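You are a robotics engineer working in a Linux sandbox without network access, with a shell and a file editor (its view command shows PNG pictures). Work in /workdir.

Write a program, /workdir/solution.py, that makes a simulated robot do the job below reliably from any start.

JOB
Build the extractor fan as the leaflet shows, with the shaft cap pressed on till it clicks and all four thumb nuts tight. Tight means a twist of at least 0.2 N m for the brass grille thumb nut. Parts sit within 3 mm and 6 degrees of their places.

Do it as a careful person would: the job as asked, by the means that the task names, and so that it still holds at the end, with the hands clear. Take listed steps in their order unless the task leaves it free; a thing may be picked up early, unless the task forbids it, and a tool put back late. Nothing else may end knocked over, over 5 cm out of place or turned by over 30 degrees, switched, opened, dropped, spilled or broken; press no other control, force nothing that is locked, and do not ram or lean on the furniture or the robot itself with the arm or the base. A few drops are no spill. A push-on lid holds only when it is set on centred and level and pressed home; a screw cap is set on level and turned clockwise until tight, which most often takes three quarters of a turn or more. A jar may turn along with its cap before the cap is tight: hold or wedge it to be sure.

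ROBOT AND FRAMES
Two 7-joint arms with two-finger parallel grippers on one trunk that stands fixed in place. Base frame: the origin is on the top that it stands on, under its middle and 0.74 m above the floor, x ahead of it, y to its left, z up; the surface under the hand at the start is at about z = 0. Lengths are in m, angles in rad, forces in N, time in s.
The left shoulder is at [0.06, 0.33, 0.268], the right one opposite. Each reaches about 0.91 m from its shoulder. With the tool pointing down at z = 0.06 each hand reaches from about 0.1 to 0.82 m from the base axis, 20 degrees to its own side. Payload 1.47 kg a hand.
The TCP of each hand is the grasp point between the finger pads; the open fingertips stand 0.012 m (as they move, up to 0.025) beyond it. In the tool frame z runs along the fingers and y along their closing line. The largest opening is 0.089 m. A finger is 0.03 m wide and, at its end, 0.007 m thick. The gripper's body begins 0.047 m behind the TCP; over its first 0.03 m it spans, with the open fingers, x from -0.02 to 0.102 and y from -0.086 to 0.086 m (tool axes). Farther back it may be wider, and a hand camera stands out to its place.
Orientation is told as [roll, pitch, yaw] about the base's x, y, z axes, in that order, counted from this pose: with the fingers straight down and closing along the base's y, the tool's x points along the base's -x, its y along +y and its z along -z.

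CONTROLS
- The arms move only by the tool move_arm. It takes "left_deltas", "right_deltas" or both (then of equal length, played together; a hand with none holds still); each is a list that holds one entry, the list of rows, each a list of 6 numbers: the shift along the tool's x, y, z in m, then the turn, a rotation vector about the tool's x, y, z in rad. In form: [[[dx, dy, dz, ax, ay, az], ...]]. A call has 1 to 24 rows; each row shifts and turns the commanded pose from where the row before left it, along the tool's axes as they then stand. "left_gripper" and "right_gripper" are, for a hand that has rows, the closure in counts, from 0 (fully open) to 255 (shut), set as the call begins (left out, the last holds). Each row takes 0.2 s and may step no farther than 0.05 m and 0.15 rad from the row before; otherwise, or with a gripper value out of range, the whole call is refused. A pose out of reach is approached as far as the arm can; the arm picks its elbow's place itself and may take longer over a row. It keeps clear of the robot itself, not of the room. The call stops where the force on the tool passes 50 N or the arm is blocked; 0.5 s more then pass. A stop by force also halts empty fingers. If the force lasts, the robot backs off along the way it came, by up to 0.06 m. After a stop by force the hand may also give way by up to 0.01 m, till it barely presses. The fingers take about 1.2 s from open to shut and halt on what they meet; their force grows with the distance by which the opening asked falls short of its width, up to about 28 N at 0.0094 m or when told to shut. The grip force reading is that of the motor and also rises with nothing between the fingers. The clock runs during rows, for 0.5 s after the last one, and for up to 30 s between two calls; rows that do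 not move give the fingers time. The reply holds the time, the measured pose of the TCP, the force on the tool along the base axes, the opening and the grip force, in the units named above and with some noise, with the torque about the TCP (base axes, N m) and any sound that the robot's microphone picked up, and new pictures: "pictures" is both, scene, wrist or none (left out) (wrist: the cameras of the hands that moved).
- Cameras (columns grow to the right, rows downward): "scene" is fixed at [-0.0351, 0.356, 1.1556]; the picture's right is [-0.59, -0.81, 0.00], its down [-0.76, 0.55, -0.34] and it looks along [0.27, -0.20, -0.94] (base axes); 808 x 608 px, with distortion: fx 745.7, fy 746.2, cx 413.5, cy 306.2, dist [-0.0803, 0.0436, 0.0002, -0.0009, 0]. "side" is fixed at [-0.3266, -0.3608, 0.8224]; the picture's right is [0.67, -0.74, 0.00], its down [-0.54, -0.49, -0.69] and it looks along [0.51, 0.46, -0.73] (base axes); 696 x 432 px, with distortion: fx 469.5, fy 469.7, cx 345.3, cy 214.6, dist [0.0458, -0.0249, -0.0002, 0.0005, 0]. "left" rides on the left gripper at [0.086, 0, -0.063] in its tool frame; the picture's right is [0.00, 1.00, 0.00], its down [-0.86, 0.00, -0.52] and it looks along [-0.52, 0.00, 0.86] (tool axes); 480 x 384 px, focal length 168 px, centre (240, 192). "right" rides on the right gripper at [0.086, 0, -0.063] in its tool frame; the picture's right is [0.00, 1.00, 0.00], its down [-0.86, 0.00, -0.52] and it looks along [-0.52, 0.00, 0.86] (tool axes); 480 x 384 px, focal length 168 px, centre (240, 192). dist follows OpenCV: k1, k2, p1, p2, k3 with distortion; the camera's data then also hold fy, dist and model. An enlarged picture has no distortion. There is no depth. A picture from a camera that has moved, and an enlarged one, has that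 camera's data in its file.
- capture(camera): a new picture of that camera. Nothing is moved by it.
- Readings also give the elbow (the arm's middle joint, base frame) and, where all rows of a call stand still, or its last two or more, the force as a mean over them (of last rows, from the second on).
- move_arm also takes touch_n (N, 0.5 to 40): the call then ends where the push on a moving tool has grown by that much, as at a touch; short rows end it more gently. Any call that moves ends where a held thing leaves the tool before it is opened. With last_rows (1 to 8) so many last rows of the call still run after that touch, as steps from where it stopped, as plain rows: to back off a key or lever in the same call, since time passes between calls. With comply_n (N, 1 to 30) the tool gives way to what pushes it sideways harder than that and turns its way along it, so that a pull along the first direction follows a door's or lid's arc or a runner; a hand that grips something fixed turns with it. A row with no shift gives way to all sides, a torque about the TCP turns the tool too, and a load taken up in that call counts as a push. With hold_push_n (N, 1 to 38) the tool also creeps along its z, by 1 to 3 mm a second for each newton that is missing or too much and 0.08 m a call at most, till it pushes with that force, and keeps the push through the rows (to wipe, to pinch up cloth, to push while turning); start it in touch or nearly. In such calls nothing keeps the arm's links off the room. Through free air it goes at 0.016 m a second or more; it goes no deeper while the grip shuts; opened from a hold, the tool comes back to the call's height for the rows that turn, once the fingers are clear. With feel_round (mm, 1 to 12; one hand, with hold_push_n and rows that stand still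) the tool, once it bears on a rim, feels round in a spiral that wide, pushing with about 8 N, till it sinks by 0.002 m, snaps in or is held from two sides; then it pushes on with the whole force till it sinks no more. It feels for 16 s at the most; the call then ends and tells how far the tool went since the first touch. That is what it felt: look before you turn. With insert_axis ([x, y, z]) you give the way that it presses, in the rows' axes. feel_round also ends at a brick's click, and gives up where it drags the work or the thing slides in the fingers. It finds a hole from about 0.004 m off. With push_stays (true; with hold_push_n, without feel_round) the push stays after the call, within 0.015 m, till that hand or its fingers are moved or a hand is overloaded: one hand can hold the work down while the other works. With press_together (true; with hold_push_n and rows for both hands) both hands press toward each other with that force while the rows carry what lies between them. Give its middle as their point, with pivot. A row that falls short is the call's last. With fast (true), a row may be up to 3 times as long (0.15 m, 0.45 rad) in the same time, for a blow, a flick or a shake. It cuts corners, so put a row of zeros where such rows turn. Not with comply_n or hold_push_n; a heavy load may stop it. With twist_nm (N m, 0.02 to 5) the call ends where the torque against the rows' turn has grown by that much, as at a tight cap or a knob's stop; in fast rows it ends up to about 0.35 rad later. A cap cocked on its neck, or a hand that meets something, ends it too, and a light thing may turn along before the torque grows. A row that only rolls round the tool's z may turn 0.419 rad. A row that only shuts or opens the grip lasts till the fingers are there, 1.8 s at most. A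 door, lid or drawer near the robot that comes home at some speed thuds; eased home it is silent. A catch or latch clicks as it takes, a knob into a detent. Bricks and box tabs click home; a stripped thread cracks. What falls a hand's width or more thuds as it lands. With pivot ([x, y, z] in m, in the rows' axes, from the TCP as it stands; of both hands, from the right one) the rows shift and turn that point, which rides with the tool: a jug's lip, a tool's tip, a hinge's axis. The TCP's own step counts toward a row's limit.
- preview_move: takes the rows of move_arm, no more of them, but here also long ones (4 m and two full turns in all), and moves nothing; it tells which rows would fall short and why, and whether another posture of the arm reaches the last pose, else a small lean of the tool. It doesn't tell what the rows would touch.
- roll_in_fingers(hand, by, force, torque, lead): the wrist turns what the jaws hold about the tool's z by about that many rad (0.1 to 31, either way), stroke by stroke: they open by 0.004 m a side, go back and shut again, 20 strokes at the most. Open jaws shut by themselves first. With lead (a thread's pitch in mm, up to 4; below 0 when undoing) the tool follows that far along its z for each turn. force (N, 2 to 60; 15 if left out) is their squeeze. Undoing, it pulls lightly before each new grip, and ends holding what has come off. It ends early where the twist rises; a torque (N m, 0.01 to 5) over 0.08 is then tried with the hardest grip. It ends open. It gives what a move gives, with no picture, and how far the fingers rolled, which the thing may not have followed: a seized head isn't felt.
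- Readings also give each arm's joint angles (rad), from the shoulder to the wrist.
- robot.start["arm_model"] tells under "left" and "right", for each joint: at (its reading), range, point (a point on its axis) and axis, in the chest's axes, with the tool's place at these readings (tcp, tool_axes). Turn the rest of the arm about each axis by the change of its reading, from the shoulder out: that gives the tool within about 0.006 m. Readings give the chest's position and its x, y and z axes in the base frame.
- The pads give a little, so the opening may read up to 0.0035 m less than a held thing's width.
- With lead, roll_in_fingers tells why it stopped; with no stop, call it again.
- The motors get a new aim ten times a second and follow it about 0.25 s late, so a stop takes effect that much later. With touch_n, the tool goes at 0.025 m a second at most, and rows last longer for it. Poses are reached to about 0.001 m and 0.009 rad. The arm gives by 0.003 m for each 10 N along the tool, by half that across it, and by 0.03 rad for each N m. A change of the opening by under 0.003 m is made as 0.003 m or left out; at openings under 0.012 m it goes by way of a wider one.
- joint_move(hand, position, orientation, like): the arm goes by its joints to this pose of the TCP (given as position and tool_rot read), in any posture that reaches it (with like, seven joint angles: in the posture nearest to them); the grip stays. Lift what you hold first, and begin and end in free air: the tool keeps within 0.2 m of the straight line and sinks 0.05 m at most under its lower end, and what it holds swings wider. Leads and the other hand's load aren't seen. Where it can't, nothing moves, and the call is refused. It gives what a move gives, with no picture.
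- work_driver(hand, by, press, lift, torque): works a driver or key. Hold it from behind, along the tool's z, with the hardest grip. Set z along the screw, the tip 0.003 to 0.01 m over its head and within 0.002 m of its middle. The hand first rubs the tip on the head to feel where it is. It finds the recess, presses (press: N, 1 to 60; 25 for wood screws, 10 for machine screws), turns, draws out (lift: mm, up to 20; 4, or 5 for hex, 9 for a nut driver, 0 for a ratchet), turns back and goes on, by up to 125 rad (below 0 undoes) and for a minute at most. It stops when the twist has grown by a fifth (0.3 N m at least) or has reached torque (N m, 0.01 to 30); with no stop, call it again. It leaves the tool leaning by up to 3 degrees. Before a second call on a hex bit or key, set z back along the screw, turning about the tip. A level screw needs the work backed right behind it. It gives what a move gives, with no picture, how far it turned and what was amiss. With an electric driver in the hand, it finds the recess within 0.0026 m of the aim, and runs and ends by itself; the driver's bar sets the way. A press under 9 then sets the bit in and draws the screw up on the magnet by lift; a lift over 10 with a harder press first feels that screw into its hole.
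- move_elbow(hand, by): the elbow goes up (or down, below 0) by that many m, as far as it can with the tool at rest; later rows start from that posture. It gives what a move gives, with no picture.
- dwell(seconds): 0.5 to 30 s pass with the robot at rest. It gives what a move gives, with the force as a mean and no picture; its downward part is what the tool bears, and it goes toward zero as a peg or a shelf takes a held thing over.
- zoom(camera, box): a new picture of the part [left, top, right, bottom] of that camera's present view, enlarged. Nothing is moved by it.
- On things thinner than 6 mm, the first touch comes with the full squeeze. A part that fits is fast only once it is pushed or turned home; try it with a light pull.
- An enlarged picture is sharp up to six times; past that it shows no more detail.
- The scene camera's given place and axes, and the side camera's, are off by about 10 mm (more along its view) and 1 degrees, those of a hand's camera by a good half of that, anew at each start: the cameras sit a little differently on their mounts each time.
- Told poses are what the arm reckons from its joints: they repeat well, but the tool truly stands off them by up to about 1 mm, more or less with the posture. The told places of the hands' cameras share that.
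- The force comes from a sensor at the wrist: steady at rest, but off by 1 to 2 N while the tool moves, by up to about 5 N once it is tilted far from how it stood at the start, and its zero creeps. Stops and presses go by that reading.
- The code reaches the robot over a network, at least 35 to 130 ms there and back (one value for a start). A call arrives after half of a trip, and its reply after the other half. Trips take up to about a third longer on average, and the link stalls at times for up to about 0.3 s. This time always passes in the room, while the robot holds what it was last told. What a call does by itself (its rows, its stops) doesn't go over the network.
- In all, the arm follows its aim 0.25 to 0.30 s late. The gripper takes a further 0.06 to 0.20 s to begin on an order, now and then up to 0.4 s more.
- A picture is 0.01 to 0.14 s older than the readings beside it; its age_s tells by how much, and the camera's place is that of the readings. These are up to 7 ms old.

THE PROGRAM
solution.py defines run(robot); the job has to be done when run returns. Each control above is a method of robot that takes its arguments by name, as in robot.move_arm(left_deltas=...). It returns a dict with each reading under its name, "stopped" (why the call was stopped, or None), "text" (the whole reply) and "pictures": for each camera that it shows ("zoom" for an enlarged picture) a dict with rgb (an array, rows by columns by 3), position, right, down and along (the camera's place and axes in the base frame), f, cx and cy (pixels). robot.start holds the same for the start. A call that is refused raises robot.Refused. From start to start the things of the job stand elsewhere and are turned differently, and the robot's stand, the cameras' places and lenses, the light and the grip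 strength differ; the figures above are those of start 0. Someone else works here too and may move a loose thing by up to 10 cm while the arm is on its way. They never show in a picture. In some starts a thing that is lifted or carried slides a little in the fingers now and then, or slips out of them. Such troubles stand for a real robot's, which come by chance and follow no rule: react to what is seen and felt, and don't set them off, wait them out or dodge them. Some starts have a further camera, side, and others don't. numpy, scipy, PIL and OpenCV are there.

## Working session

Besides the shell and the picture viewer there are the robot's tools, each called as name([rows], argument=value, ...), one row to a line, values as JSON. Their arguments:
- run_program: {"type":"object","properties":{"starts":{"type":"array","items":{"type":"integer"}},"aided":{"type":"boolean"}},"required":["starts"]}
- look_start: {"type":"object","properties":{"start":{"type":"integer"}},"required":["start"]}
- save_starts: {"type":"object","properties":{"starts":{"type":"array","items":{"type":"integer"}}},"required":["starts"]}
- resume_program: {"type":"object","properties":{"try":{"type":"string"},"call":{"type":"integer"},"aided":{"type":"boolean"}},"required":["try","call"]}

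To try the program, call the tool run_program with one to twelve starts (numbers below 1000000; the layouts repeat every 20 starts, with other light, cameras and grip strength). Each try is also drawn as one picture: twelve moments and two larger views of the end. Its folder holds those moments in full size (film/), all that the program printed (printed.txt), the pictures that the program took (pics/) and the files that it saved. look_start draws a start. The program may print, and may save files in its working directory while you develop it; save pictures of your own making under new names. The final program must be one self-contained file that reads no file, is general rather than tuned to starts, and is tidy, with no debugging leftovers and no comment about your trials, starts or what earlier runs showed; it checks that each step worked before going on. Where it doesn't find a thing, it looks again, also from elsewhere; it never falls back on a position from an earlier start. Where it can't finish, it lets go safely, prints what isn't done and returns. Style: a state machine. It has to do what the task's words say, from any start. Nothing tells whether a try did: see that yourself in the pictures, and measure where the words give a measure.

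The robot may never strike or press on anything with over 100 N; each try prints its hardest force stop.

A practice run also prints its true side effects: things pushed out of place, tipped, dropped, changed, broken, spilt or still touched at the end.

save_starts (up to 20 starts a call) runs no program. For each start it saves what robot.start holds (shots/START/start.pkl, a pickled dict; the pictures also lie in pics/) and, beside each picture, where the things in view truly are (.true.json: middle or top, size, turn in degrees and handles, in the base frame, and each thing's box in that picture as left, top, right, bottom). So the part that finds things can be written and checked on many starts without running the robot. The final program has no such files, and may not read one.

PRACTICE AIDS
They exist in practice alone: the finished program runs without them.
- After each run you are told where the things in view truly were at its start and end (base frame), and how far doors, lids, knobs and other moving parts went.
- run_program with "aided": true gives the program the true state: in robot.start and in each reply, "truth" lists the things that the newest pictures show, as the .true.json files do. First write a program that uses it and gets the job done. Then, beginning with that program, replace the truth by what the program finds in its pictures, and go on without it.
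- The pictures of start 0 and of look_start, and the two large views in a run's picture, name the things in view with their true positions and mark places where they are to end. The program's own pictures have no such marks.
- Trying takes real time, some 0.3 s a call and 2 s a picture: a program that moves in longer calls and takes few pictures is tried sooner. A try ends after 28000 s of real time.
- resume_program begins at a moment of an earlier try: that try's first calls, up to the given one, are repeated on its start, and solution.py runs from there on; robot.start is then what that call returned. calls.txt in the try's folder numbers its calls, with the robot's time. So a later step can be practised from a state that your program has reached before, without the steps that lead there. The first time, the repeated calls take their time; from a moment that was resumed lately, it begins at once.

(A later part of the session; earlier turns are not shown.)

```bash
cd /workdir; cat src/50_job.py
```

```text
# ---------------------------------------------------------------- the job

State = enum.Enum("State", "SET_UP NEXT_PART FIND DRAG APPROACH GRIP SET_DOWN FIT CHECK PRESS "
                           "SCREW RECOVER WITHDRAW DONE")

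PRESS_FORCE = 41
TWIST_STEP = 0.08
STEPS_PER_PART = 90
SETBACKS_PER_PART = 10


def is_tight(torques):
    """Whether a nut has twice borne well over 0.2 N m; less will do if the grip gives no more."""
    enough = np.interp(len(torques), (20, 50), (0.29, 0.24))
    return torques[-1] > enough and sum(torque > enough - 0.02 for torque in torques) > 1


class Job(Planner):
    """The state machine. Each state is a method of that name, which gives the next state."""

    def __init__(self, robot):
        super().__init__(robot)
        self.kind = None            # the kind of part whose turn it is
        self.arm = self.arms[0]     # the arm that works on it
        self.pick = None            # how it, or a part in its way, is to be taken
        self.placed = None          # the part, once it is on the fan
        self.fastened = False       # whether it is pressed home or tight
        self.to_turn = 0.0          # how far a nut is still expected to run freely
        self.last_seen = None
        self.steps = self.setbacks = 0

    def run(self):
        state = State.SET_UP
        while state is not State.DONE:
            self.steps += 1
            if self.steps > STEPS_PER_PART:
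                state = State.WITHDRAW
            try:
                state = getattr(self, state.name.lower())()
            except (Setback, self.robot.Refused) as trouble:
                print(f"{state.name}: {trouble}")
                self.setbacks += 1
                if state is State.WITHDRAW:
                    state = State.DONE
                else:
                    state = State.RECOVER if self.setbacks <= SETBACKS_PER_PART else State.WITHDRAW
        left = [f"{kind.name} x{self.bench.unfitted(kind)}" for kind in LEAFLET_ORDER
                if self.bench.unfitted(kind)]
        print("Not fitted: " + ", ".join(left) if left else "The fan is built.")

    # ---- states

    def set_up(self):
        bench = self.bench
        self.locate_frame()
        for arm in self.arms:
            self.calibrate(arm)
        self.last_seen = bench.frame.p
        self.search(lambda: all(map(bench.all_found, LEAFLET_ORDER)), self.last_seen)
        bench.fixtures += [Thing(PEG, sleeve.pose) for sleeve in bench.lying(SLEEVE)
                           if sleeve.pose.tilt < 0.1]
        return State.NEXT_PART

    def next_part(self):
        self.kind = next(filter(self.bench.unfitted, LEAFLET_ORDER), None)
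        self.placed, self.fastened, self.failed = None, False, []
        for arm in self.arms:
            arm.refusals.clear()
        self.steps = self.setbacks = 0
        return State.FIND if self.kind else State.WITHDRAW

    def find(self):
        bench, kind = self.bench, self.kind
        astray = kind if self.setbacks else None
        self.search(lambda: bench.all_found(kind), self.last_seen, astray, 3)
        if not self.search(lambda: bench.lying(kind), self.last_seen, kind, 30):
            bench.phantoms.clear()
            raise Setback(f"no {kind.name} is to be seen")
        parts = bench.lying(kind)
        for part in parts:
            if self.miss(part) is not None:
                return self.judge(part)
        self.arm, self.pick = self.active, None
        for plans in (self.drags(parts if len(self.failed) > 3 else []), self.picks(parts),
                      self.drags(parts), self.picks(bench.neighbours(parts), aside=True)):
            self.pick = self.set_out(plans)
            if self.pick:
                self.arm, self.last_seen = self.pick.arm, self.pick.thing.middle
                return State.APPROACH if self.pick.load else State.DRAG
        for part in parts:
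            bench.forget(part)
        raise Setback(f"there is no way to take the {kind.name}")

    def drag(self):
        arm, (_, start, end, _), _, _, thing, _, _ = self.pick
        seen = self.refit(arm, thing)
        self.failed.append(start)
        if seen and norm(seen.middle - thing.middle) < 0.004:
            tool = start.shifted(seen.middle - thing.middle)
            arm.move(backed(tool, NEAR), touch_n=5)
            if arm.touch(tool.shifted(Z * 0.004)) == 0:
                arm.touch(tool.shifted(-Z * 0.005), 3)
            arm.wipe(end.p - start.p)
            arm.move(backed(arm.tool, HOVER))
            self.failed.clear()
            self.bench.forget(seen)
            self.scan(arm)
        return State.FIND

    def approach(self):
        def there(plan):
            return (plan.arm is arm and norm(plan.tools[0].p - here.p) < 0.025
                    and here.turn_to(plan.tools[0]) < 0.35)

        arm, thing = self.pick.arm, self.pick.thing
        self.arm, self.last_seen, here = arm, thing.middle, arm.tool
        self.scan(arm)
        thing, planned = self.refit(arm, thing), self.pick.tools[1]
        self.pick = thing and self.set_out(self.picks([thing], thing.kind is not self.kind), there)
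        if self.pick and there(self.pick):
            return State.GRIP
        self.failed.append(planned)
        return State.APPROACH if self.pick and len(self.failed) < 4 else State.FIND

    def grip(self):
        arm, (hover, planned, *way_up), _, _, thing, load, direct = self.pick
        kind = thing.kind
        self.failed.append(planned)
        arm.move(hover)
        arm.move(backed(planned, NEAR), touch_n=5)
        fit = fit_edges([self.close_up(arm, thing)], thing,
                        leeway((0.0015, 0.0015, 0.0005), (0.015, 0.015, 0.03)), 0.002)
        if fit.score < kind.score - 0.12:
            arm.move(hover)
            return State.APPROACH
        tool = fit.thing.pose @ thing.pose.inv() @ planned
        if arm.touch(tool) > 0.0025:
            raise Setback(f"the fingers met something on their way to the {kind.name}")
        if arm.stopped:
            arm.nudge(Z * 0.001)
        arm.grip(0)
        if not -0.004 - kind.gives < arm.opening - kind.width < 0.004:
            if sum(norm(pose.p - planned.p) < 0.015 for pose in self.failed) > 1:
                self.bench.phantoms.append(thing)
                self.bench.forget(thing)
            raise Setback(f"the fingers did not close on the {kind.name}")
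        self.bench.forget(thing)
        arm.load = load.at(load.pose.shifted(arm.tool.into(tool.p) * (1, 0, 1)))
        for pose in way_up[:-1]:
            arm.move(tool.shifted(pose.p - planned.p))
        arm.rise(way_up[-1].p[2])
        self.look_in_hand()
        self.failed.clear()
        return State.FIT if direct else State.SET_DOWN

    def set_down(self):
        arm = self.arm
        plan = self.set_out(self.set_downs(arm, arm.load))
        if not plan:
            raise Setback(f"there is no way to put the {arm.load.kind.name} down")
        down = plan.tools[1]
        arm.move(down.shifted(Z * 0.03))
        arm.touch(down, 3)
        part = arm.held
        self.let_go(plan.opening)
        self.bench.note(part)
        self.last_seen = part.middle
        return State.FIND

    def fit(self):
        arm, kind = self.arm, self.kind
        plan = self.set_out(self.fittings(arm, arm.load))
        if not plan:
            return State.SET_DOWN
        self.look_in_hand()
        survey = self.survey(arm)
        self.locate_fan([survey])
        snaps = arm.snaps
        for attempt in range(3):
            if not self.well_held():
                raise Setback(f"the {kind.name} has slid in the fingers")
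            arm.move(self.aim(CARRY if attempt == 0 else kind.entry + 0.015))
            if attempt == 0 and kind.entry + 0.03 < CARRY:
                arm.move(self.aim(kind.entry + 0.015))
            self.locate_fan([survey, self.look_in_hand()])
            for above in (0.008, 0.004, 0.001):
                arm.touch(self.aim(kind.entry + above))
            if self.insert(attempt > 0):
                self.placed, self.fastened = arm.held, arm.snaps > snaps
                self.to_turn = 2 * np.pi * NUT.short / LEAD
                self.let_go(plan.opening)
                return State.CHECK
            arm.move(arm.tool.shifted(Z * (kind.entry + 0.015 - self.height())))
        raise Setback(f"the {kind.name} does not go on")

    def check(self):
        bench, kind = self.bench, self.kind
        spin = (bench.frame.inv() @ self.placed.pose).yaw
        highest = 0 if self.fastened or kind is GROMMET else kind.short
        arm, used = self.active, []
        for _ in range(3):
            guesses = [kind.at(bench.frame @ upright(bench.seat(kind) + Z * z, spin))
                       for z in np.arange(0, highest + 0.005, 0.006)]
            guesses += [self.placed] * (kind in PRESS_FITS and not self.fastened)
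            point = guesses[-1].middle
            if used or norm(flat(arm.tool.p - point)) > 0.05:
                arm = self.visit(point, 0.13, used)
            if not arm:
                break
            used.append(arm.tool)
            part = self.see_on_fan(arm, guesses)
            if part:
                return self.judge(part)
        if self.fastened:
            return self.judge(kind.at(bench.frame @ upright(bench.seat(kind), spin)))
        self.placed, self.last_seen = None, bench.frame.p
        raise Setback(f"the {kind.name} is not in its place")

    def press(self):
        part, kind = self.placed, self.kind
        height = part.shape.points[:, 2].max()
        plan = self.come_over(part.pose.p + Z * height, 0.011 if kind is IMPELLER else 0.0)
        arm, top, snaps = self.arm, plan.tools[1], plan.arm.snaps
        home = self.bench.frame.p[2] + kind.seat + height + fingertip(plan.opening)
        arm.move(top.shifted(Z * 0.012))
        arm.touch(Pose(flat(top.p) + Z * (home - 0.002), top.R), 3)
        reached = arm.push(home - 0.004, PRESS_FORCE, home + 0.0015 if kind is IMPELLER else 0)
        self.fastened = arm.snaps > snaps or abs(reached - home) < 0.002
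        arm.rise(CLEAR)
        arm.grip(0.04)
        return State.CHECK

    def screw(self):
        nut = self.placed
        level = self.bench.frame.p[2] + NUT.seat + 0.0055
        plan = self.come_over(flat(nut.pose.p) + Z * level, NUT_OPENING)
        arm, place = self.arm, plan.tools[1].p
        if arm.touch(plan.tools[1]) > 0.002:
            raise Setback("the fingers met something on their way to the nut")
        idle, torques = [arm.torque[2]], []
        while not self.fastened and len(idle) < 40 and self.to_turn > -25 and len(torques) < 70:
            back = len(self.sweep(arm, arm.posture, -1, nut)) * ROLL_STEP
            arm.roll(-max(back - 0.2 * (len(idle) % 3), 0), NUT_OPENING, place)
            if arm.stopped and LOST not in arm.stopped:
                raise Setback(f"the {arm.hand} hand was stopped: {arm.stopped}")
            idle.append(arm.torque[2])
            ahead = len(self.sweep(arm, arm.posture, 1, nut)) * ROLL_STEP
            ahead -= self.run_down(ahead, place)
            for _ in range(min(int(ahead / TWIST_STEP), 16) if arm.stopped else 0):
                torques.append(arm.twist(TWIST_STEP) - np.mean(idle[-4:]))
                self.fastened = is_tight(torques)
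                if self.fastened or len(torques) > 5 and max(np.abs(torques[-6:])) < 0.07:
                    break
        self.let_go(NUT_OPENING)
        if not self.fastened:
            raise Setback("the nut does not get tight")
        return State.CHECK

    def recover(self):
        arm = self.arm = self.arm if self.arm.load else self.active
        lost, self.last_seen = LOST in arm.stopped, arm.tool.p
        if arm.load and self.is_pressed_on(arm.held):
            self.placed = arm.held
        elif arm.load:
            seen = self.sees_load(arm)
            if not seen:
                arm.grip(0)
            if arm.opening > 0.005:
                arm.rise(max(CLEAR, arm.tool.p[2] + MAT_TOP + CARRY - arm.held.foot))
                go_on = seen and lost and self.pick and self.pick.direct
                return State.FIT if go_on else State.SET_DOWN
        self.let_go(min(max(arm.opening + 0.008, 0.03), FULL_OPENING))
        if not self.kind:
            return State.SET_UP
        return State.CHECK if self.placed else State.FIND

    def withdraw(self):
        arm = self.arm
        if arm.load:
            try:
                self.set_down()
            except (Setback, self.robot.Refused):
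                arm.touch(arm.tool.shifted(-Z * arm.held.foot), 3)
                self.let_go(arm.opening + 0.012)
        for arm in (self.active, self.other(self.active)):
            arm.rise(CLEAR + 0.03)
            if least_gap(arm.bulk(), self.bench.fan(), 0.15) < 0.15:
                self.park(arm, self.bench.fan())
        return State.DONE

    # ---- steps that the states share

    def come_over(self, point, opening):
        """Brings a hand over the placed part, ready to lower its fingertips to a point."""
        plan = self.set_out(self.descents(self.placed, point, opening))
        if not plan:
            raise Setback(f"there is no way to get at the {self.kind.name}")
        self.arm = plan.arm
        return plan

    def let_go(self, opening):
        self.arm.grip(opening)
        self.arm.load = None
        self.arm.rise(CLEAR)

    def sees_load(self, arm):
        """Updates how a part sits in the fingers; gives the view, or None if it does not show."""
        view = self.close_up(arm, arm.held)
        held = fit_held(view, arm.held, arm.tool, arm.opening)
        if held:
            arm.load = held.at(arm.tool.inv() @ held.pose)
            view.covers.append(held)
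        return held and view

    def look_in_hand(self):
        view = self.sees_load(self.arm)
        if not view:
            raise Setback(f"the {self.arm.load.kind.name} does not show between the fingers")
        return view

    def well_held(self):
        """Whether the held part still sits straight and deep enough in the fingers to be fitted."""
        load, kind = self.arm.load, self.kind
        x, _, z = load.pose.out(Z * kind.pinch)
        return (angle(load.pose.axis, -Z) < STRAIGHT + 0.15 and abs(x) < 0.015
                and -0.003 < fingertip(kind.width) - z < kind.pinch + 0.003)

    def aim(self, height):
        """The tool's pose, near its present one, that holds the part upright over its seat."""
        held, sides = self.bench.frame.inv() @ self.arm.held.pose, self.kind.sides
        spin = held.turned(tipping(held.axis, Z)).yaw
        if sides:
            spin -= wrap(spin, 2 * np.pi / sides)
        return self.over_seat(self.arm.load, spin, height)

    def height(self):
        """The held part's height above the frame."""
        return self.bench.frame.into(self.arm.held.pose.p)[2]

    def insert(self, by_feel):
        """Lowers the held part to where it is let go; tells whether it has gone on."""
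        def is_on():
            self.look_in_hand()
            return self.height() < kind.entry - 0.003

        kind = self.kind
        end = kind.seat + kind.short - 0.001
        self.lower(max(kind.entry - 0.008, end))
        if by_feel and self.height() > kind.entry - 0.003:
            self.arm.feel()
        if not is_on():
            return False
        if kind in PRESS_FITS and self.arm.held.pose.tilt > 0.05:
            self.arm.touch(self.aim(self.height()), 15)
        if self.height() > end + 0.004:
            self.lower(end)
        return True

    def lower(self, height):
        """Lowers the held part to a height above the frame, pushing on where it catches."""
        arm = self.arm
        floor = arm.tool.p[2] + height - self.height()
        for _ in range(4):
            if arm.touch(Pose(flat(arm.tool.p) + Z * floor, arm.tool.R)) < 0.002:
                break
            touched = arm.tool.p[2]
            reached = arm.push(max(floor, touched - 0.008), 17 if self.kind in PRESS_FITS else 10)
            if reached > touched - 0.007:
                break

    def run_down(self, stroke, place):
        """Grips the nut and turns it by a stroke, or till it resists; gives the angle turned."""
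        arm, turned = self.arm, 0.0
        arm.stopped = ""
        for step, most in ((0.41, self.to_turn - 4), (0.15, 3.3)):
            by = min(stroke - turned, most)
            if by > 0.1 and not arm.stopped:
                sunk = (turned + by) * LEAD / (2 * np.pi)
                turned += arm.roll(by, 0.0, place - Z * sunk, step, twist_nm=0.1)
                if abs(arm.opening - NUT.width) > 0.004:
                    raise Setback("the fingers did not close on the nut")
        self.to_turn -= turned
        return turned

    def miss(self, part):
        """How far above its seat a part is, if it is otherwise in place; else None."""
        kind, pose = part.kind, self.bench.frame.inv() @ part.pose
        off = pose.p - self.bench.seat(kind)
        spin = wrap(pose.yaw, 2 * np.pi / kind.sides) if kind.sides else 0
        highest = 0.005 if kind is SLEEVE else 0.003
        if kind in (*PRESS_FITS, NUT):
            highest = kind.entry - kind.seat
        fits = (norm(off[:2]) < 0.003 and max(pose.tilt, abs(spin)) < 0.1
                and -0.004 < off[2] < highest)
        return off[2] if fits or self.is_pressed_on(part) else None

    def is_pressed_on(self, part):
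        """Whether a part has begun to grip the shaft, so that a pull would lift the whole fan."""
        if part.kind is not self.kind or part.kind not in PRESS_FITS:
            return False
        pose, seat = self.bench.frame.inv() @ part.pose, self.bench.seat(part.kind)
        return (norm(flat(pose.p - seat)) < 0.005 and pose.tilt < 0.4
                and seat[2] - 0.004 < pose.p[2] < SHAFT_TIP - 0.002)

    def judge(self, part):
        """Decides what a part on the fan still needs, and books it if it needs nothing."""
        bench, kind, high = self.bench, part.kind, self.miss(part)
        bench.note(part)
        if high is None:
            self.placed, self.fastened = None, False
            print(f"CHECK: the {kind.name} sits askew")
            return State.FIND
        self.placed = part
        if kind in (*PRESS_FITS, NUT) and (not self.fastened or high > 0.003):
            self.fastened = False
            return State.SCREW if kind is NUT else State.PRESS
        bench.book(part)
        return State.NEXT_PART


def run(robot):
    Job(robot).run()
```

```bash
cd /workdir; cat src/40_arm.py
```

```text
# ---------------------------------------------------------------- the arms

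FULL_OPENING = 0.0888
PALM = -0.0463
CAMERA = Pose((0.086, 0, -0.063), np.array([Y, (-0.8565, 0, -0.5162), (-0.5162, 0, 0.8565)]).T)
CAMERA_CASE = Shape(Box((0.062, -0.025, -0.10), (0.106, 0.025, -0.046)),
                    Box((0.03, -0.015, -0.15), (0.09, 0.015, -0.09)))
LINK_MARGIN = 0.012
GIVE = 0.00045          # how far the arm gives along the tool, per newton
STILL = [0.0] * 6
LOST = "left the tool"
OUT_OF_REACH = "the pose is out of its reach"


class Setback(Exception):
    """A step did not work out."""


def fingertip(opening):
    """How far beyond the TCP the fingertips stand."""
    return np.sqrt(0.055 ** 2 - (opening / 2 - 0.0089) ** 2) - 0.030


@functools.lru_cache(None)
def gripper(opening):
    tip, inner = fingertip(opening), opening / 2
    fingers = [Box((-half, side * y0, tip - z0), (half, side * (inner + thick), tip - z1))
               for half, y0, thick, z0, z1 in ((0.016, inner, 0.0095, 0, 0.022),
                                               (0.016, inner, 0.018, 0.022, 0.042),
                                               (0.02, min(inner, 0.03), 0.041, 0.042, 0.095))
               for side in (-1, 1)]
    return Shape(*fingers, Box((-0.021, -0.04, -0.08), (0.04, 0.04, PALM)),
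                 Cylinder(0.08, -0.15, -0.077), Box((-0.052, -0.022, -0.12), (0, 0.022, -0.078)))


def folded(bearing, bend, roll):
    """A posture with the upper arm upright and the hand hanging from the forearm."""
    return vec(bearing, -0.15, 0, bend, 0, 3.2 - bend, roll)


class Linkage:
    """An arm's kinematics and its bulk, as balls. A posture is a list of seven joint angles."""

    def __init__(self, start, hand):
        model = start["arm_model"][hand]
        chest = Pose(start["chest position"], np.array(start["chest axes"]).T)
        self.side = 1 if hand == "left" else -1
        self.known, self.limits = np.array(model["at"]), np.array(model["range"])
        self.pivots, self.axes = chest.out(model["point"]), unit(model["axis"] @ chest.R.T)
        self.tcp = chest @ Pose(model["tcp"], np.array(model["tool_axes"]).T)
        self.shoulder = self.pivots[0]
        balls = [(link, a + t * (b - a), r) for link, a, b, r in self.capsules()
                 for t in np.linspace(0, 1, 2 + int(norm(b - a) / 0.04))]
        self.link, self.centres, self.radii = (np.array(column) for column in zip(*balls))
        foot = flat(self.shoulder)[:2]
        self.stand = Thing(Shape(Cylinder(0.096, 0, 0.32, foot), Cylinder(0.128, 0, 0.012, foot),
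                                 Box((-0.085, -0.04, 0), (0, 0.04, 0.06), Pose(np.r_[foot, 0]))))

    def capsules(self):
        _, lateral, upper, hinge, fore, cross, flange = -self.side * self.axes
        s, e, w, f = self.pivots[[1, 3, 4, 6]]
        knee = w - 0.245 * fore
        chains = ((2, 0.048, s + 0.03 * lateral, s + 0.09 * lateral,
                   s + 0.08 * lateral + 0.09 * upper, s + 0.16 * upper),
                  (3, 0.047, s + 0.16 * upper, e + 0.035 * hinge, e - 0.08 * hinge),
                  (4, 0.045, e - 0.08 * hinge, knee - 0.07 * hinge, knee, w - 0.16 * fore),
                  (5, 0.035, w - 0.14 * fore, w - 0.06 * fore - 0.06 * cross, w - 0.06 * cross),
                  (6, 0.041, w - 0.05 * cross, w + 0.01 * cross, f - 0.12 * flange, f))
        return [(link, a, b, r) for link, r, *ends in chains for a, b in zip(ends, ends[1:])]

    def links(self, posture):
        """How each link has turned and shifted from where the model gives it."""
        turns, shifts = [np.eye(3)], [np.zeros(3)]
        for pivot, axis, by in zip(self.pivots, self.axes, posture - self.known):
            joint = turn(axis * by)
            shifts.append(shifts[-1] + turns[-1] @ (pivot - joint @ pivot))
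            turns.append(turns[-1] @ joint)
        return np.array(turns), np.array(shifts)

    def tool_at(self, posture):
        turns, shifts = self.links(posture)
        return Pose(shifts[7], turns[7]) @ self.tcp

    def balls(self, posture):
        turns, shifts = self.links(posture)
        return np.einsum("nij,nj->ni", turns[self.link], self.centres) + shifts[self.link]

    def steer(self, posture, goal, moving=np.ones(7), stride=0.15):
        """Moves the joints as little as it can to bring the tool straight to a pose."""
        for _ in range(45):
            turns, shifts = self.links(posture)
            tool = Pose(shifts[7], turns[7]) @ self.tcp
            error = np.r_[goal.p - tool.p, turn_of(goal.R @ tool.R.T)]
            if norm(error) < 3e-4:
                return posture
            axes = np.einsum("nij,nj->ni", turns[:7], self.axes)
            pivots = np.einsum("nij,nj->ni", turns[:7], self.pivots) + shifts[:7]
            J = np.hstack([np.cross(axes, tool.p - pivots), axes]).T * moving
            step = J.T @ np.linalg.solve(J @ J.T + 1e-4 * np.eye(6), error)
            posture = posture + step / max(1, np.abs(step).max() / stride)
        return None

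    def allows(self, posture, spare=0.06):
        return posture is not None and bool(
            ((posture > self.limits[:, 0] + spare) & (posture < self.limits[:, 1] - spare)).all())

    def follow(self, posture, goal):
        """The posture in which a straight move to a pose ends, or None."""
        posture = self.steer(posture, goal)
        return posture if self.allows(posture) else None

    def postures(self, goal):
        """Postures that reach a pose, with the elbow first upright and then swung aside."""
        wrist = goal.p - 0.25 * goal.axis - self.shoulder
        bearing = -self.side * np.arctan2(wrist[1], wrist[0])
        for swivel in (0, 0.7, -0.7, 1.4, -1.4):
            seed = vec(bearing - swivel, 0, swivel, 1.3, 0, 1.3, 0)
            x = goal.R[:, 0] @ self.tool_at(seed).R
            seed[6] = -self.side * np.arctan2(x[1], x[0])
            posture = self.steer(seed, goal, vec(1, 1, 0, 1, 1, 1, 1), 0.4)
            if posture is None and swivel == 0:
                return
            if posture is not None:
                posture[::2] = wrap(posture[::2])
                if self.allows(posture):
                    yield posture


def hand_at(tool, opening, load=None):
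    """The things that ride with the tool; a load's pose counts from the tool."""
    hand = [Thing(gripper(round(opening * 2, 3) / 2), tool), Thing(CAMERA_CASE, tool)]
    return hand + ([load.at(tool @ load.pose)] if load else [])


def are_alike(a, b):
    """Whether two tool poses lie over about the same spot and are turned about the same way."""
    return norm(flat(a.p - b.p)) < 0.05 and norm(a.R - b.R) < 0.6


def likeness(tool, poses):
    """How many of some poses are like a tool's; one that is only near it counts for a quarter."""
    return sum(norm(flat(pose.p - tool.p)) < 0.05 for pose in poses) / 4 + 0.75 * sum(
        are_alike(pose, tool) for pose in poses)


class Arm(Linkage):
    """An arm with its latest readings, its motions and its camera."""

    def __init__(self, robot, hand):
        super().__init__(robot.start, hand)
        self.robot, self.hand = robot, hand
        self.load, self.mount, self.gains, self.snaps = None, Pose(), np.ones(3), 0
        self.refusals = []      # the tool poses to which the robot has lately declined to go
        self.read(robot.start)

    def read(self, reply):
        def reading(name):
            return np.array(reply[f"{self.hand}_{name}"], float)

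        axes = Rotation.from_euler("xyz", reading("tool_rot")).as_matrix() @ TOOL_DOWN
        self.tool, self.posture = Pose(reading("position"), axes), reading("joint angles")
        self.force, self.torque = reading("wrist_force"), reading("torque")
        self.opening = float(np.clip(reading("width"), 0, FULL_OPENING))
        self.stopped = reply.get("stopped") or ""
        self.snaps += "snap" in reply.get("text", "")
        self.fell_short = "out of reach" in reply.get("text", "")

    @property
    def held(self):
        return self.load.at(self.tool @ self.load.pose)

    def bulk(self, posture=None):
        """The arm's links and its hand as things."""
        tool = self.tool if posture is None else self.tool_at(posture)
        balls = self.balls(self.posture if posture is None else posture)
        return [Thing(Shape(Balls(balls, self.radii)))] + hand_at(tool, self.opening, self.load)

    def swept(self, run):
        return [thing for posture in run for thing in self.bulk(posture)]

    def link_room(self, posture, obstacles, enough=0.03):
        """The room that the links have, from the obstacles and from the hand and the stand."""
        balls, radii = self.balls(posture), self.radii + LINK_MARGIN
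        hand = hand_at(self.tool_at(posture), self.opening)
        inner, outer = self.link <= 3, self.link >= 5
        return min(*(thing.room(balls, radii, enough) for thing in obstacles),
                   *(thing.room(balls[inner], radii[inner], enough) for thing in hand),
                   (cdist(balls[inner], balls[outer]) - radii[inner, None] - radii[outer]).min(),
                   self.stand.room(balls[outer], radii[outer], enough))

    def room(self, posture, obstacles, enough=0.03):
        hand = hand_at(self.tool_at(posture), self.opening, self.load)
        return min(least_gap(hand, obstacles + [self.stand], enough),
                   self.link_room(posture, obstacles, enough))

    def way_is_free(self, a, b, obstacles, margin):
        """Whether the joints can go evenly from one posture to another."""
        shares = np.linspace(0, 1, 3 + int(np.abs(b - a) @ (9, 9, 6, 7, 4, 4, 2.5)))[1:-1]
        start, end = self.tool_at(a).p, self.tool_at(b).p
        for share in shares[np.argsort(np.abs(shares - 0.5))]:
            posture = a + share * (b - a)
            p = self.tool_at(posture).p
            if (norm(p - start - share * (end - start)) > 0.15
                    or p[2] < min(start[2], end[2]) - 0.03
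                    or self.room(posture, obstacles) < margin):
                return False
        return True

    def legs(self, a, b):
        """The stops on a way of the joints, so close that the tool's lean changes evenly.

        A joint move may stray far from the even way if the lean would swing out on it.
        """
        ups = np.array([Z @ self.tool_at(posture).R for posture in np.linspace(a, b, 5)])
        if norm(ups - unit(np.linspace(ups[0], ups[-1], 5)), axis=1).max() < 0.08:
            return [b]
        return self.legs(a, (a + b) / 2) + self.legs((a + b) / 2, b)

    def route(self, goal, obstacles):
        """The postures by which the arm can get to a goal posture, or None."""
        here = self.posture
        room_here, room_there = (self.room(end, obstacles) for end in (here, goal))
        if room_there < -0.002:
            return None
        margin = min(0.015, room_here - 0.003, room_there - 0.003)
        stops = [here, goal]
        for height in (0.26, 0.38):
            raised = [self.follow(end, tool.shifted(Z * max(height - tool.p[2], 0)))
                      for end in (here, goal) for tool in [self.tool_at(end)]]
            stops += [posture for posture in raised if posture is not None]
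        for share, bend in ((0.5, 1.5), (0.25, 2.3), (0.75, 2.3), (0.5, 2.3)):
            mid = here + share * (goal - here)
            stops.append(vec(mid[0] + mid[2], -0.35, 0, bend, 0, 1.2, mid[6]))
        stops += [folded(bearing, 1.6, end[6]) for bearing in (0.15, 0.7) for end in (here, goal)]
        stops += [folded(end[0] + end[2], 0.9, end[6]) for end in (here, goal)]
        usable = [i for i in range(2, len(stops)) if self.room(stops[i], obstacles) > margin]

        @functools.lru_cache(None)
        def free(i, k):
            return self.way_is_free(stops[i], stops[k], obstacles, margin)

        for count in range(4):
            for vias in itertools.permutations(usable, count):
                path = (0, *vias, 1)
                if all(free(*sorted(leg)) for leg in zip(path, path[1:])):
                    return [stop for i, k in zip(path, path[1:])
                            for stop in self.legs(stops[i], stops[k])]
        return None

    def crowding(self, tool):
        """How far a hand reaches into the room that the robot keeps free round its shoulders."""
        shoulders = self.shoulder[:2] * [[1, 1], [1, -1]]
        apart = cdist(shoulders, tool.out([CAMERA.p, -0.05 * Z])[:, :2])
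        return np.maximum((0.106, 0.143) - apart, 0).sum()

    def swing(self, posture, tool):
        angles = Rotation.from_matrix(tool.R @ TOOL_DOWN).as_euler("xyz")
        self.read(self.robot.joint_move(hand=self.hand, position=tool.p.tolist(),
                                        orientation=angles.tolist(), like=posture.tolist()))

    def play(self, rows, opening=None, **options):
        if opening is not None:
            options[f"{self.hand}_gripper"] = int(round(255 * (1 - opening / FULL_OPENING)))
        rows = [[float(v) for v in row] for row in rows]
        self.read(self.robot.move_arm(**{f"{self.hand}_deltas": [rows]}, **options))

    def grip(self, opening):
        self.play([STILL], opening)

    def line(self, goal, step=0.04, **options):
        """Moves the tool straight to a pose; tells whether nothing stopped it."""
        start = self.tool
        count = 1 + int(max(norm(goal.p - start.p) / step, start.turn_to(goal) / 0.12))
        poses = [start.towards(goal, i / count) for i in range(count + 1)]
        rows = [np.r_[a.into(b.p), turn_of(a.R.T @ b.R)] for a, b in zip(poses, poses[1:])]
        for first in range(0, count, 24):
            self.play(rows[first:first + 24], **options)
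            if self.stopped:
                return False
        if self.fell_short and norm(goal.p - self.tool.p) > 0.003:
            self.refusals += [goal] * 2
            self.stopped = OUT_OF_REACH
        return not self.stopped

    def move(self, goal, **options):
        if not self.line(goal, **options):
            raise Setback(f"the {self.hand} hand was stopped: {self.stopped}")

    def touch(self, goal, force=4):
        """Moves straight to a pose, or till something is felt; gives the distance left."""
        self.line(goal, 0.005, touch_n=force)
        if LOST in self.stopped and self.load:
            raise Setback(f"the {self.load.kind.name} has left the fingers")
        if self.stopped is OUT_OF_REACH:
            raise Setback(f"the {self.hand} hand was stopped: {self.stopped}")
        return norm(goal.p - self.tool.p) if self.stopped else 0.0

    def rise(self, height):
        """Lifts the tool straight up to a height; it leans away from a shoulder in its way."""
        for _ in range(4):
            if self.tool.p[2] < height - 0.005:
                self.line(Pose(flat(self.tool.p) + Z * height, self.tool.R))
                if self.stopped is OUT_OF_REACH:
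                    leans = [self.tool.turned(0.2 * axis) for axis in (Z, -Z, X, -X, Y, -Y)]
                    self.line(min(leans, key=self.crowding))

    def nudge(self, shift):
        """Shifts the tool's aim, and rests long enough for a steady force reading."""
        self.play([np.r_[shift @ self.tool.R, 0, 0, 0], STILL, STILL])

    def push(self, floor, force, home=-1.0):
        """Presses down in small steps, yielding a little to side forces, and then lets up.

        Ends at the floor, at a force, when something snaps in, or with a last firm push once the
        tool is below home. Gives the height reached.
        """
        self.nudge(np.zeros(3))
        zero, snaps = self.force, self.snaps
        start, aim, felt = self.tool.p, self.tool.p, np.zeros(3)
        for _ in range(60):
            if self.tool.p[2] < floor or felt[2] > force - 1 or self.snaps > snaps or self.stopped:
                break
            if self.tool.p[2] < home:
                force = min(force, felt[2] + 12)
            down = np.clip((force - felt[2]) * GIVE / 2, 0.0008, 0.003)
            aside = 0.00012 * felt + 0.6 * (start - self.tool.p)
            shift = np.clip(flat(aside), -0.001, 0.001) - Z * down
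            self.nudge(shift)
            aim, felt = aim + shift, self.force - zero
        reached = self.tool.p
        if not self.stopped:
            self.nudge(reached - aim)
        return reached[2]

    def feel(self):
        """Feels round for the way in under a held part, and pushes it on lightly."""
        down = (-Z @ self.tool.R).tolist()
        self.play([STILL] * 2, feel_round=5, hold_push_n=10, insert_axis=down)

    def wipe(self, shift):
        """Shifts the tool along what it touches, bearing down on that lightly."""
        down, step = (-Z @ self.tool.R).tolist(), shift @ self.tool.R / 12
        self.play([STILL] * 2 + [np.r_[step, 0, 0, 0]] * 12, hold_push_n=5, insert_axis=down)

    def roll(self, by, opening, end, step=0.41, **options):
        """Sets the grip, then rolls the tool about its z and brings it to a place meanwhile.

        Gives the angle by which it has rolled.
        """
        start, count = self.tool, 1 + int(abs(by) / step)
        shift = start.into(end) / count
        rows = [np.r_[shift @ turn(Z * by * i / count), 0, 0, by / count] for i in range(count)]
        self.play([STILL] + rows, opening, **options)
        if self.fell_short:
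            self.refusals.append(self.tool.turned(np.copysign(0.5, by) * self.tool.axis))
        return by / 2 + wrap((start.inv() @ self.tool).yaw - by / 2)

    def twist(self, by):
        """Rolls the tool a little; gives the torque that then bears on it."""
        self.play([[0, 0, 0, 0, 0, by], STILL, STILL])
        return self.torque[2]

    def picture(self, point=None, radius=None):
        """The hand camera's whole picture, or the part of it round a point, enlarged."""
        box = [0, 0, 480, 384]
        if point is not None:
            c = (self.tool @ CAMERA @ self.mount).into(point)
            depth = max(c[2], 0.03)
            half = np.clip(168 * radius * norm(c) / depth ** 2 / 0.8, 40, 240) * vec(1, 0.8)
            middle = np.clip((240, 192) + 168 * c[:2] / depth, half, (480, 384) - half)
            box = np.r_[middle - half, middle + half].round().astype(int).tolist()
        return self.robot.zoom(camera=self.hand, box=box)["pictures"]["zoom"]
```

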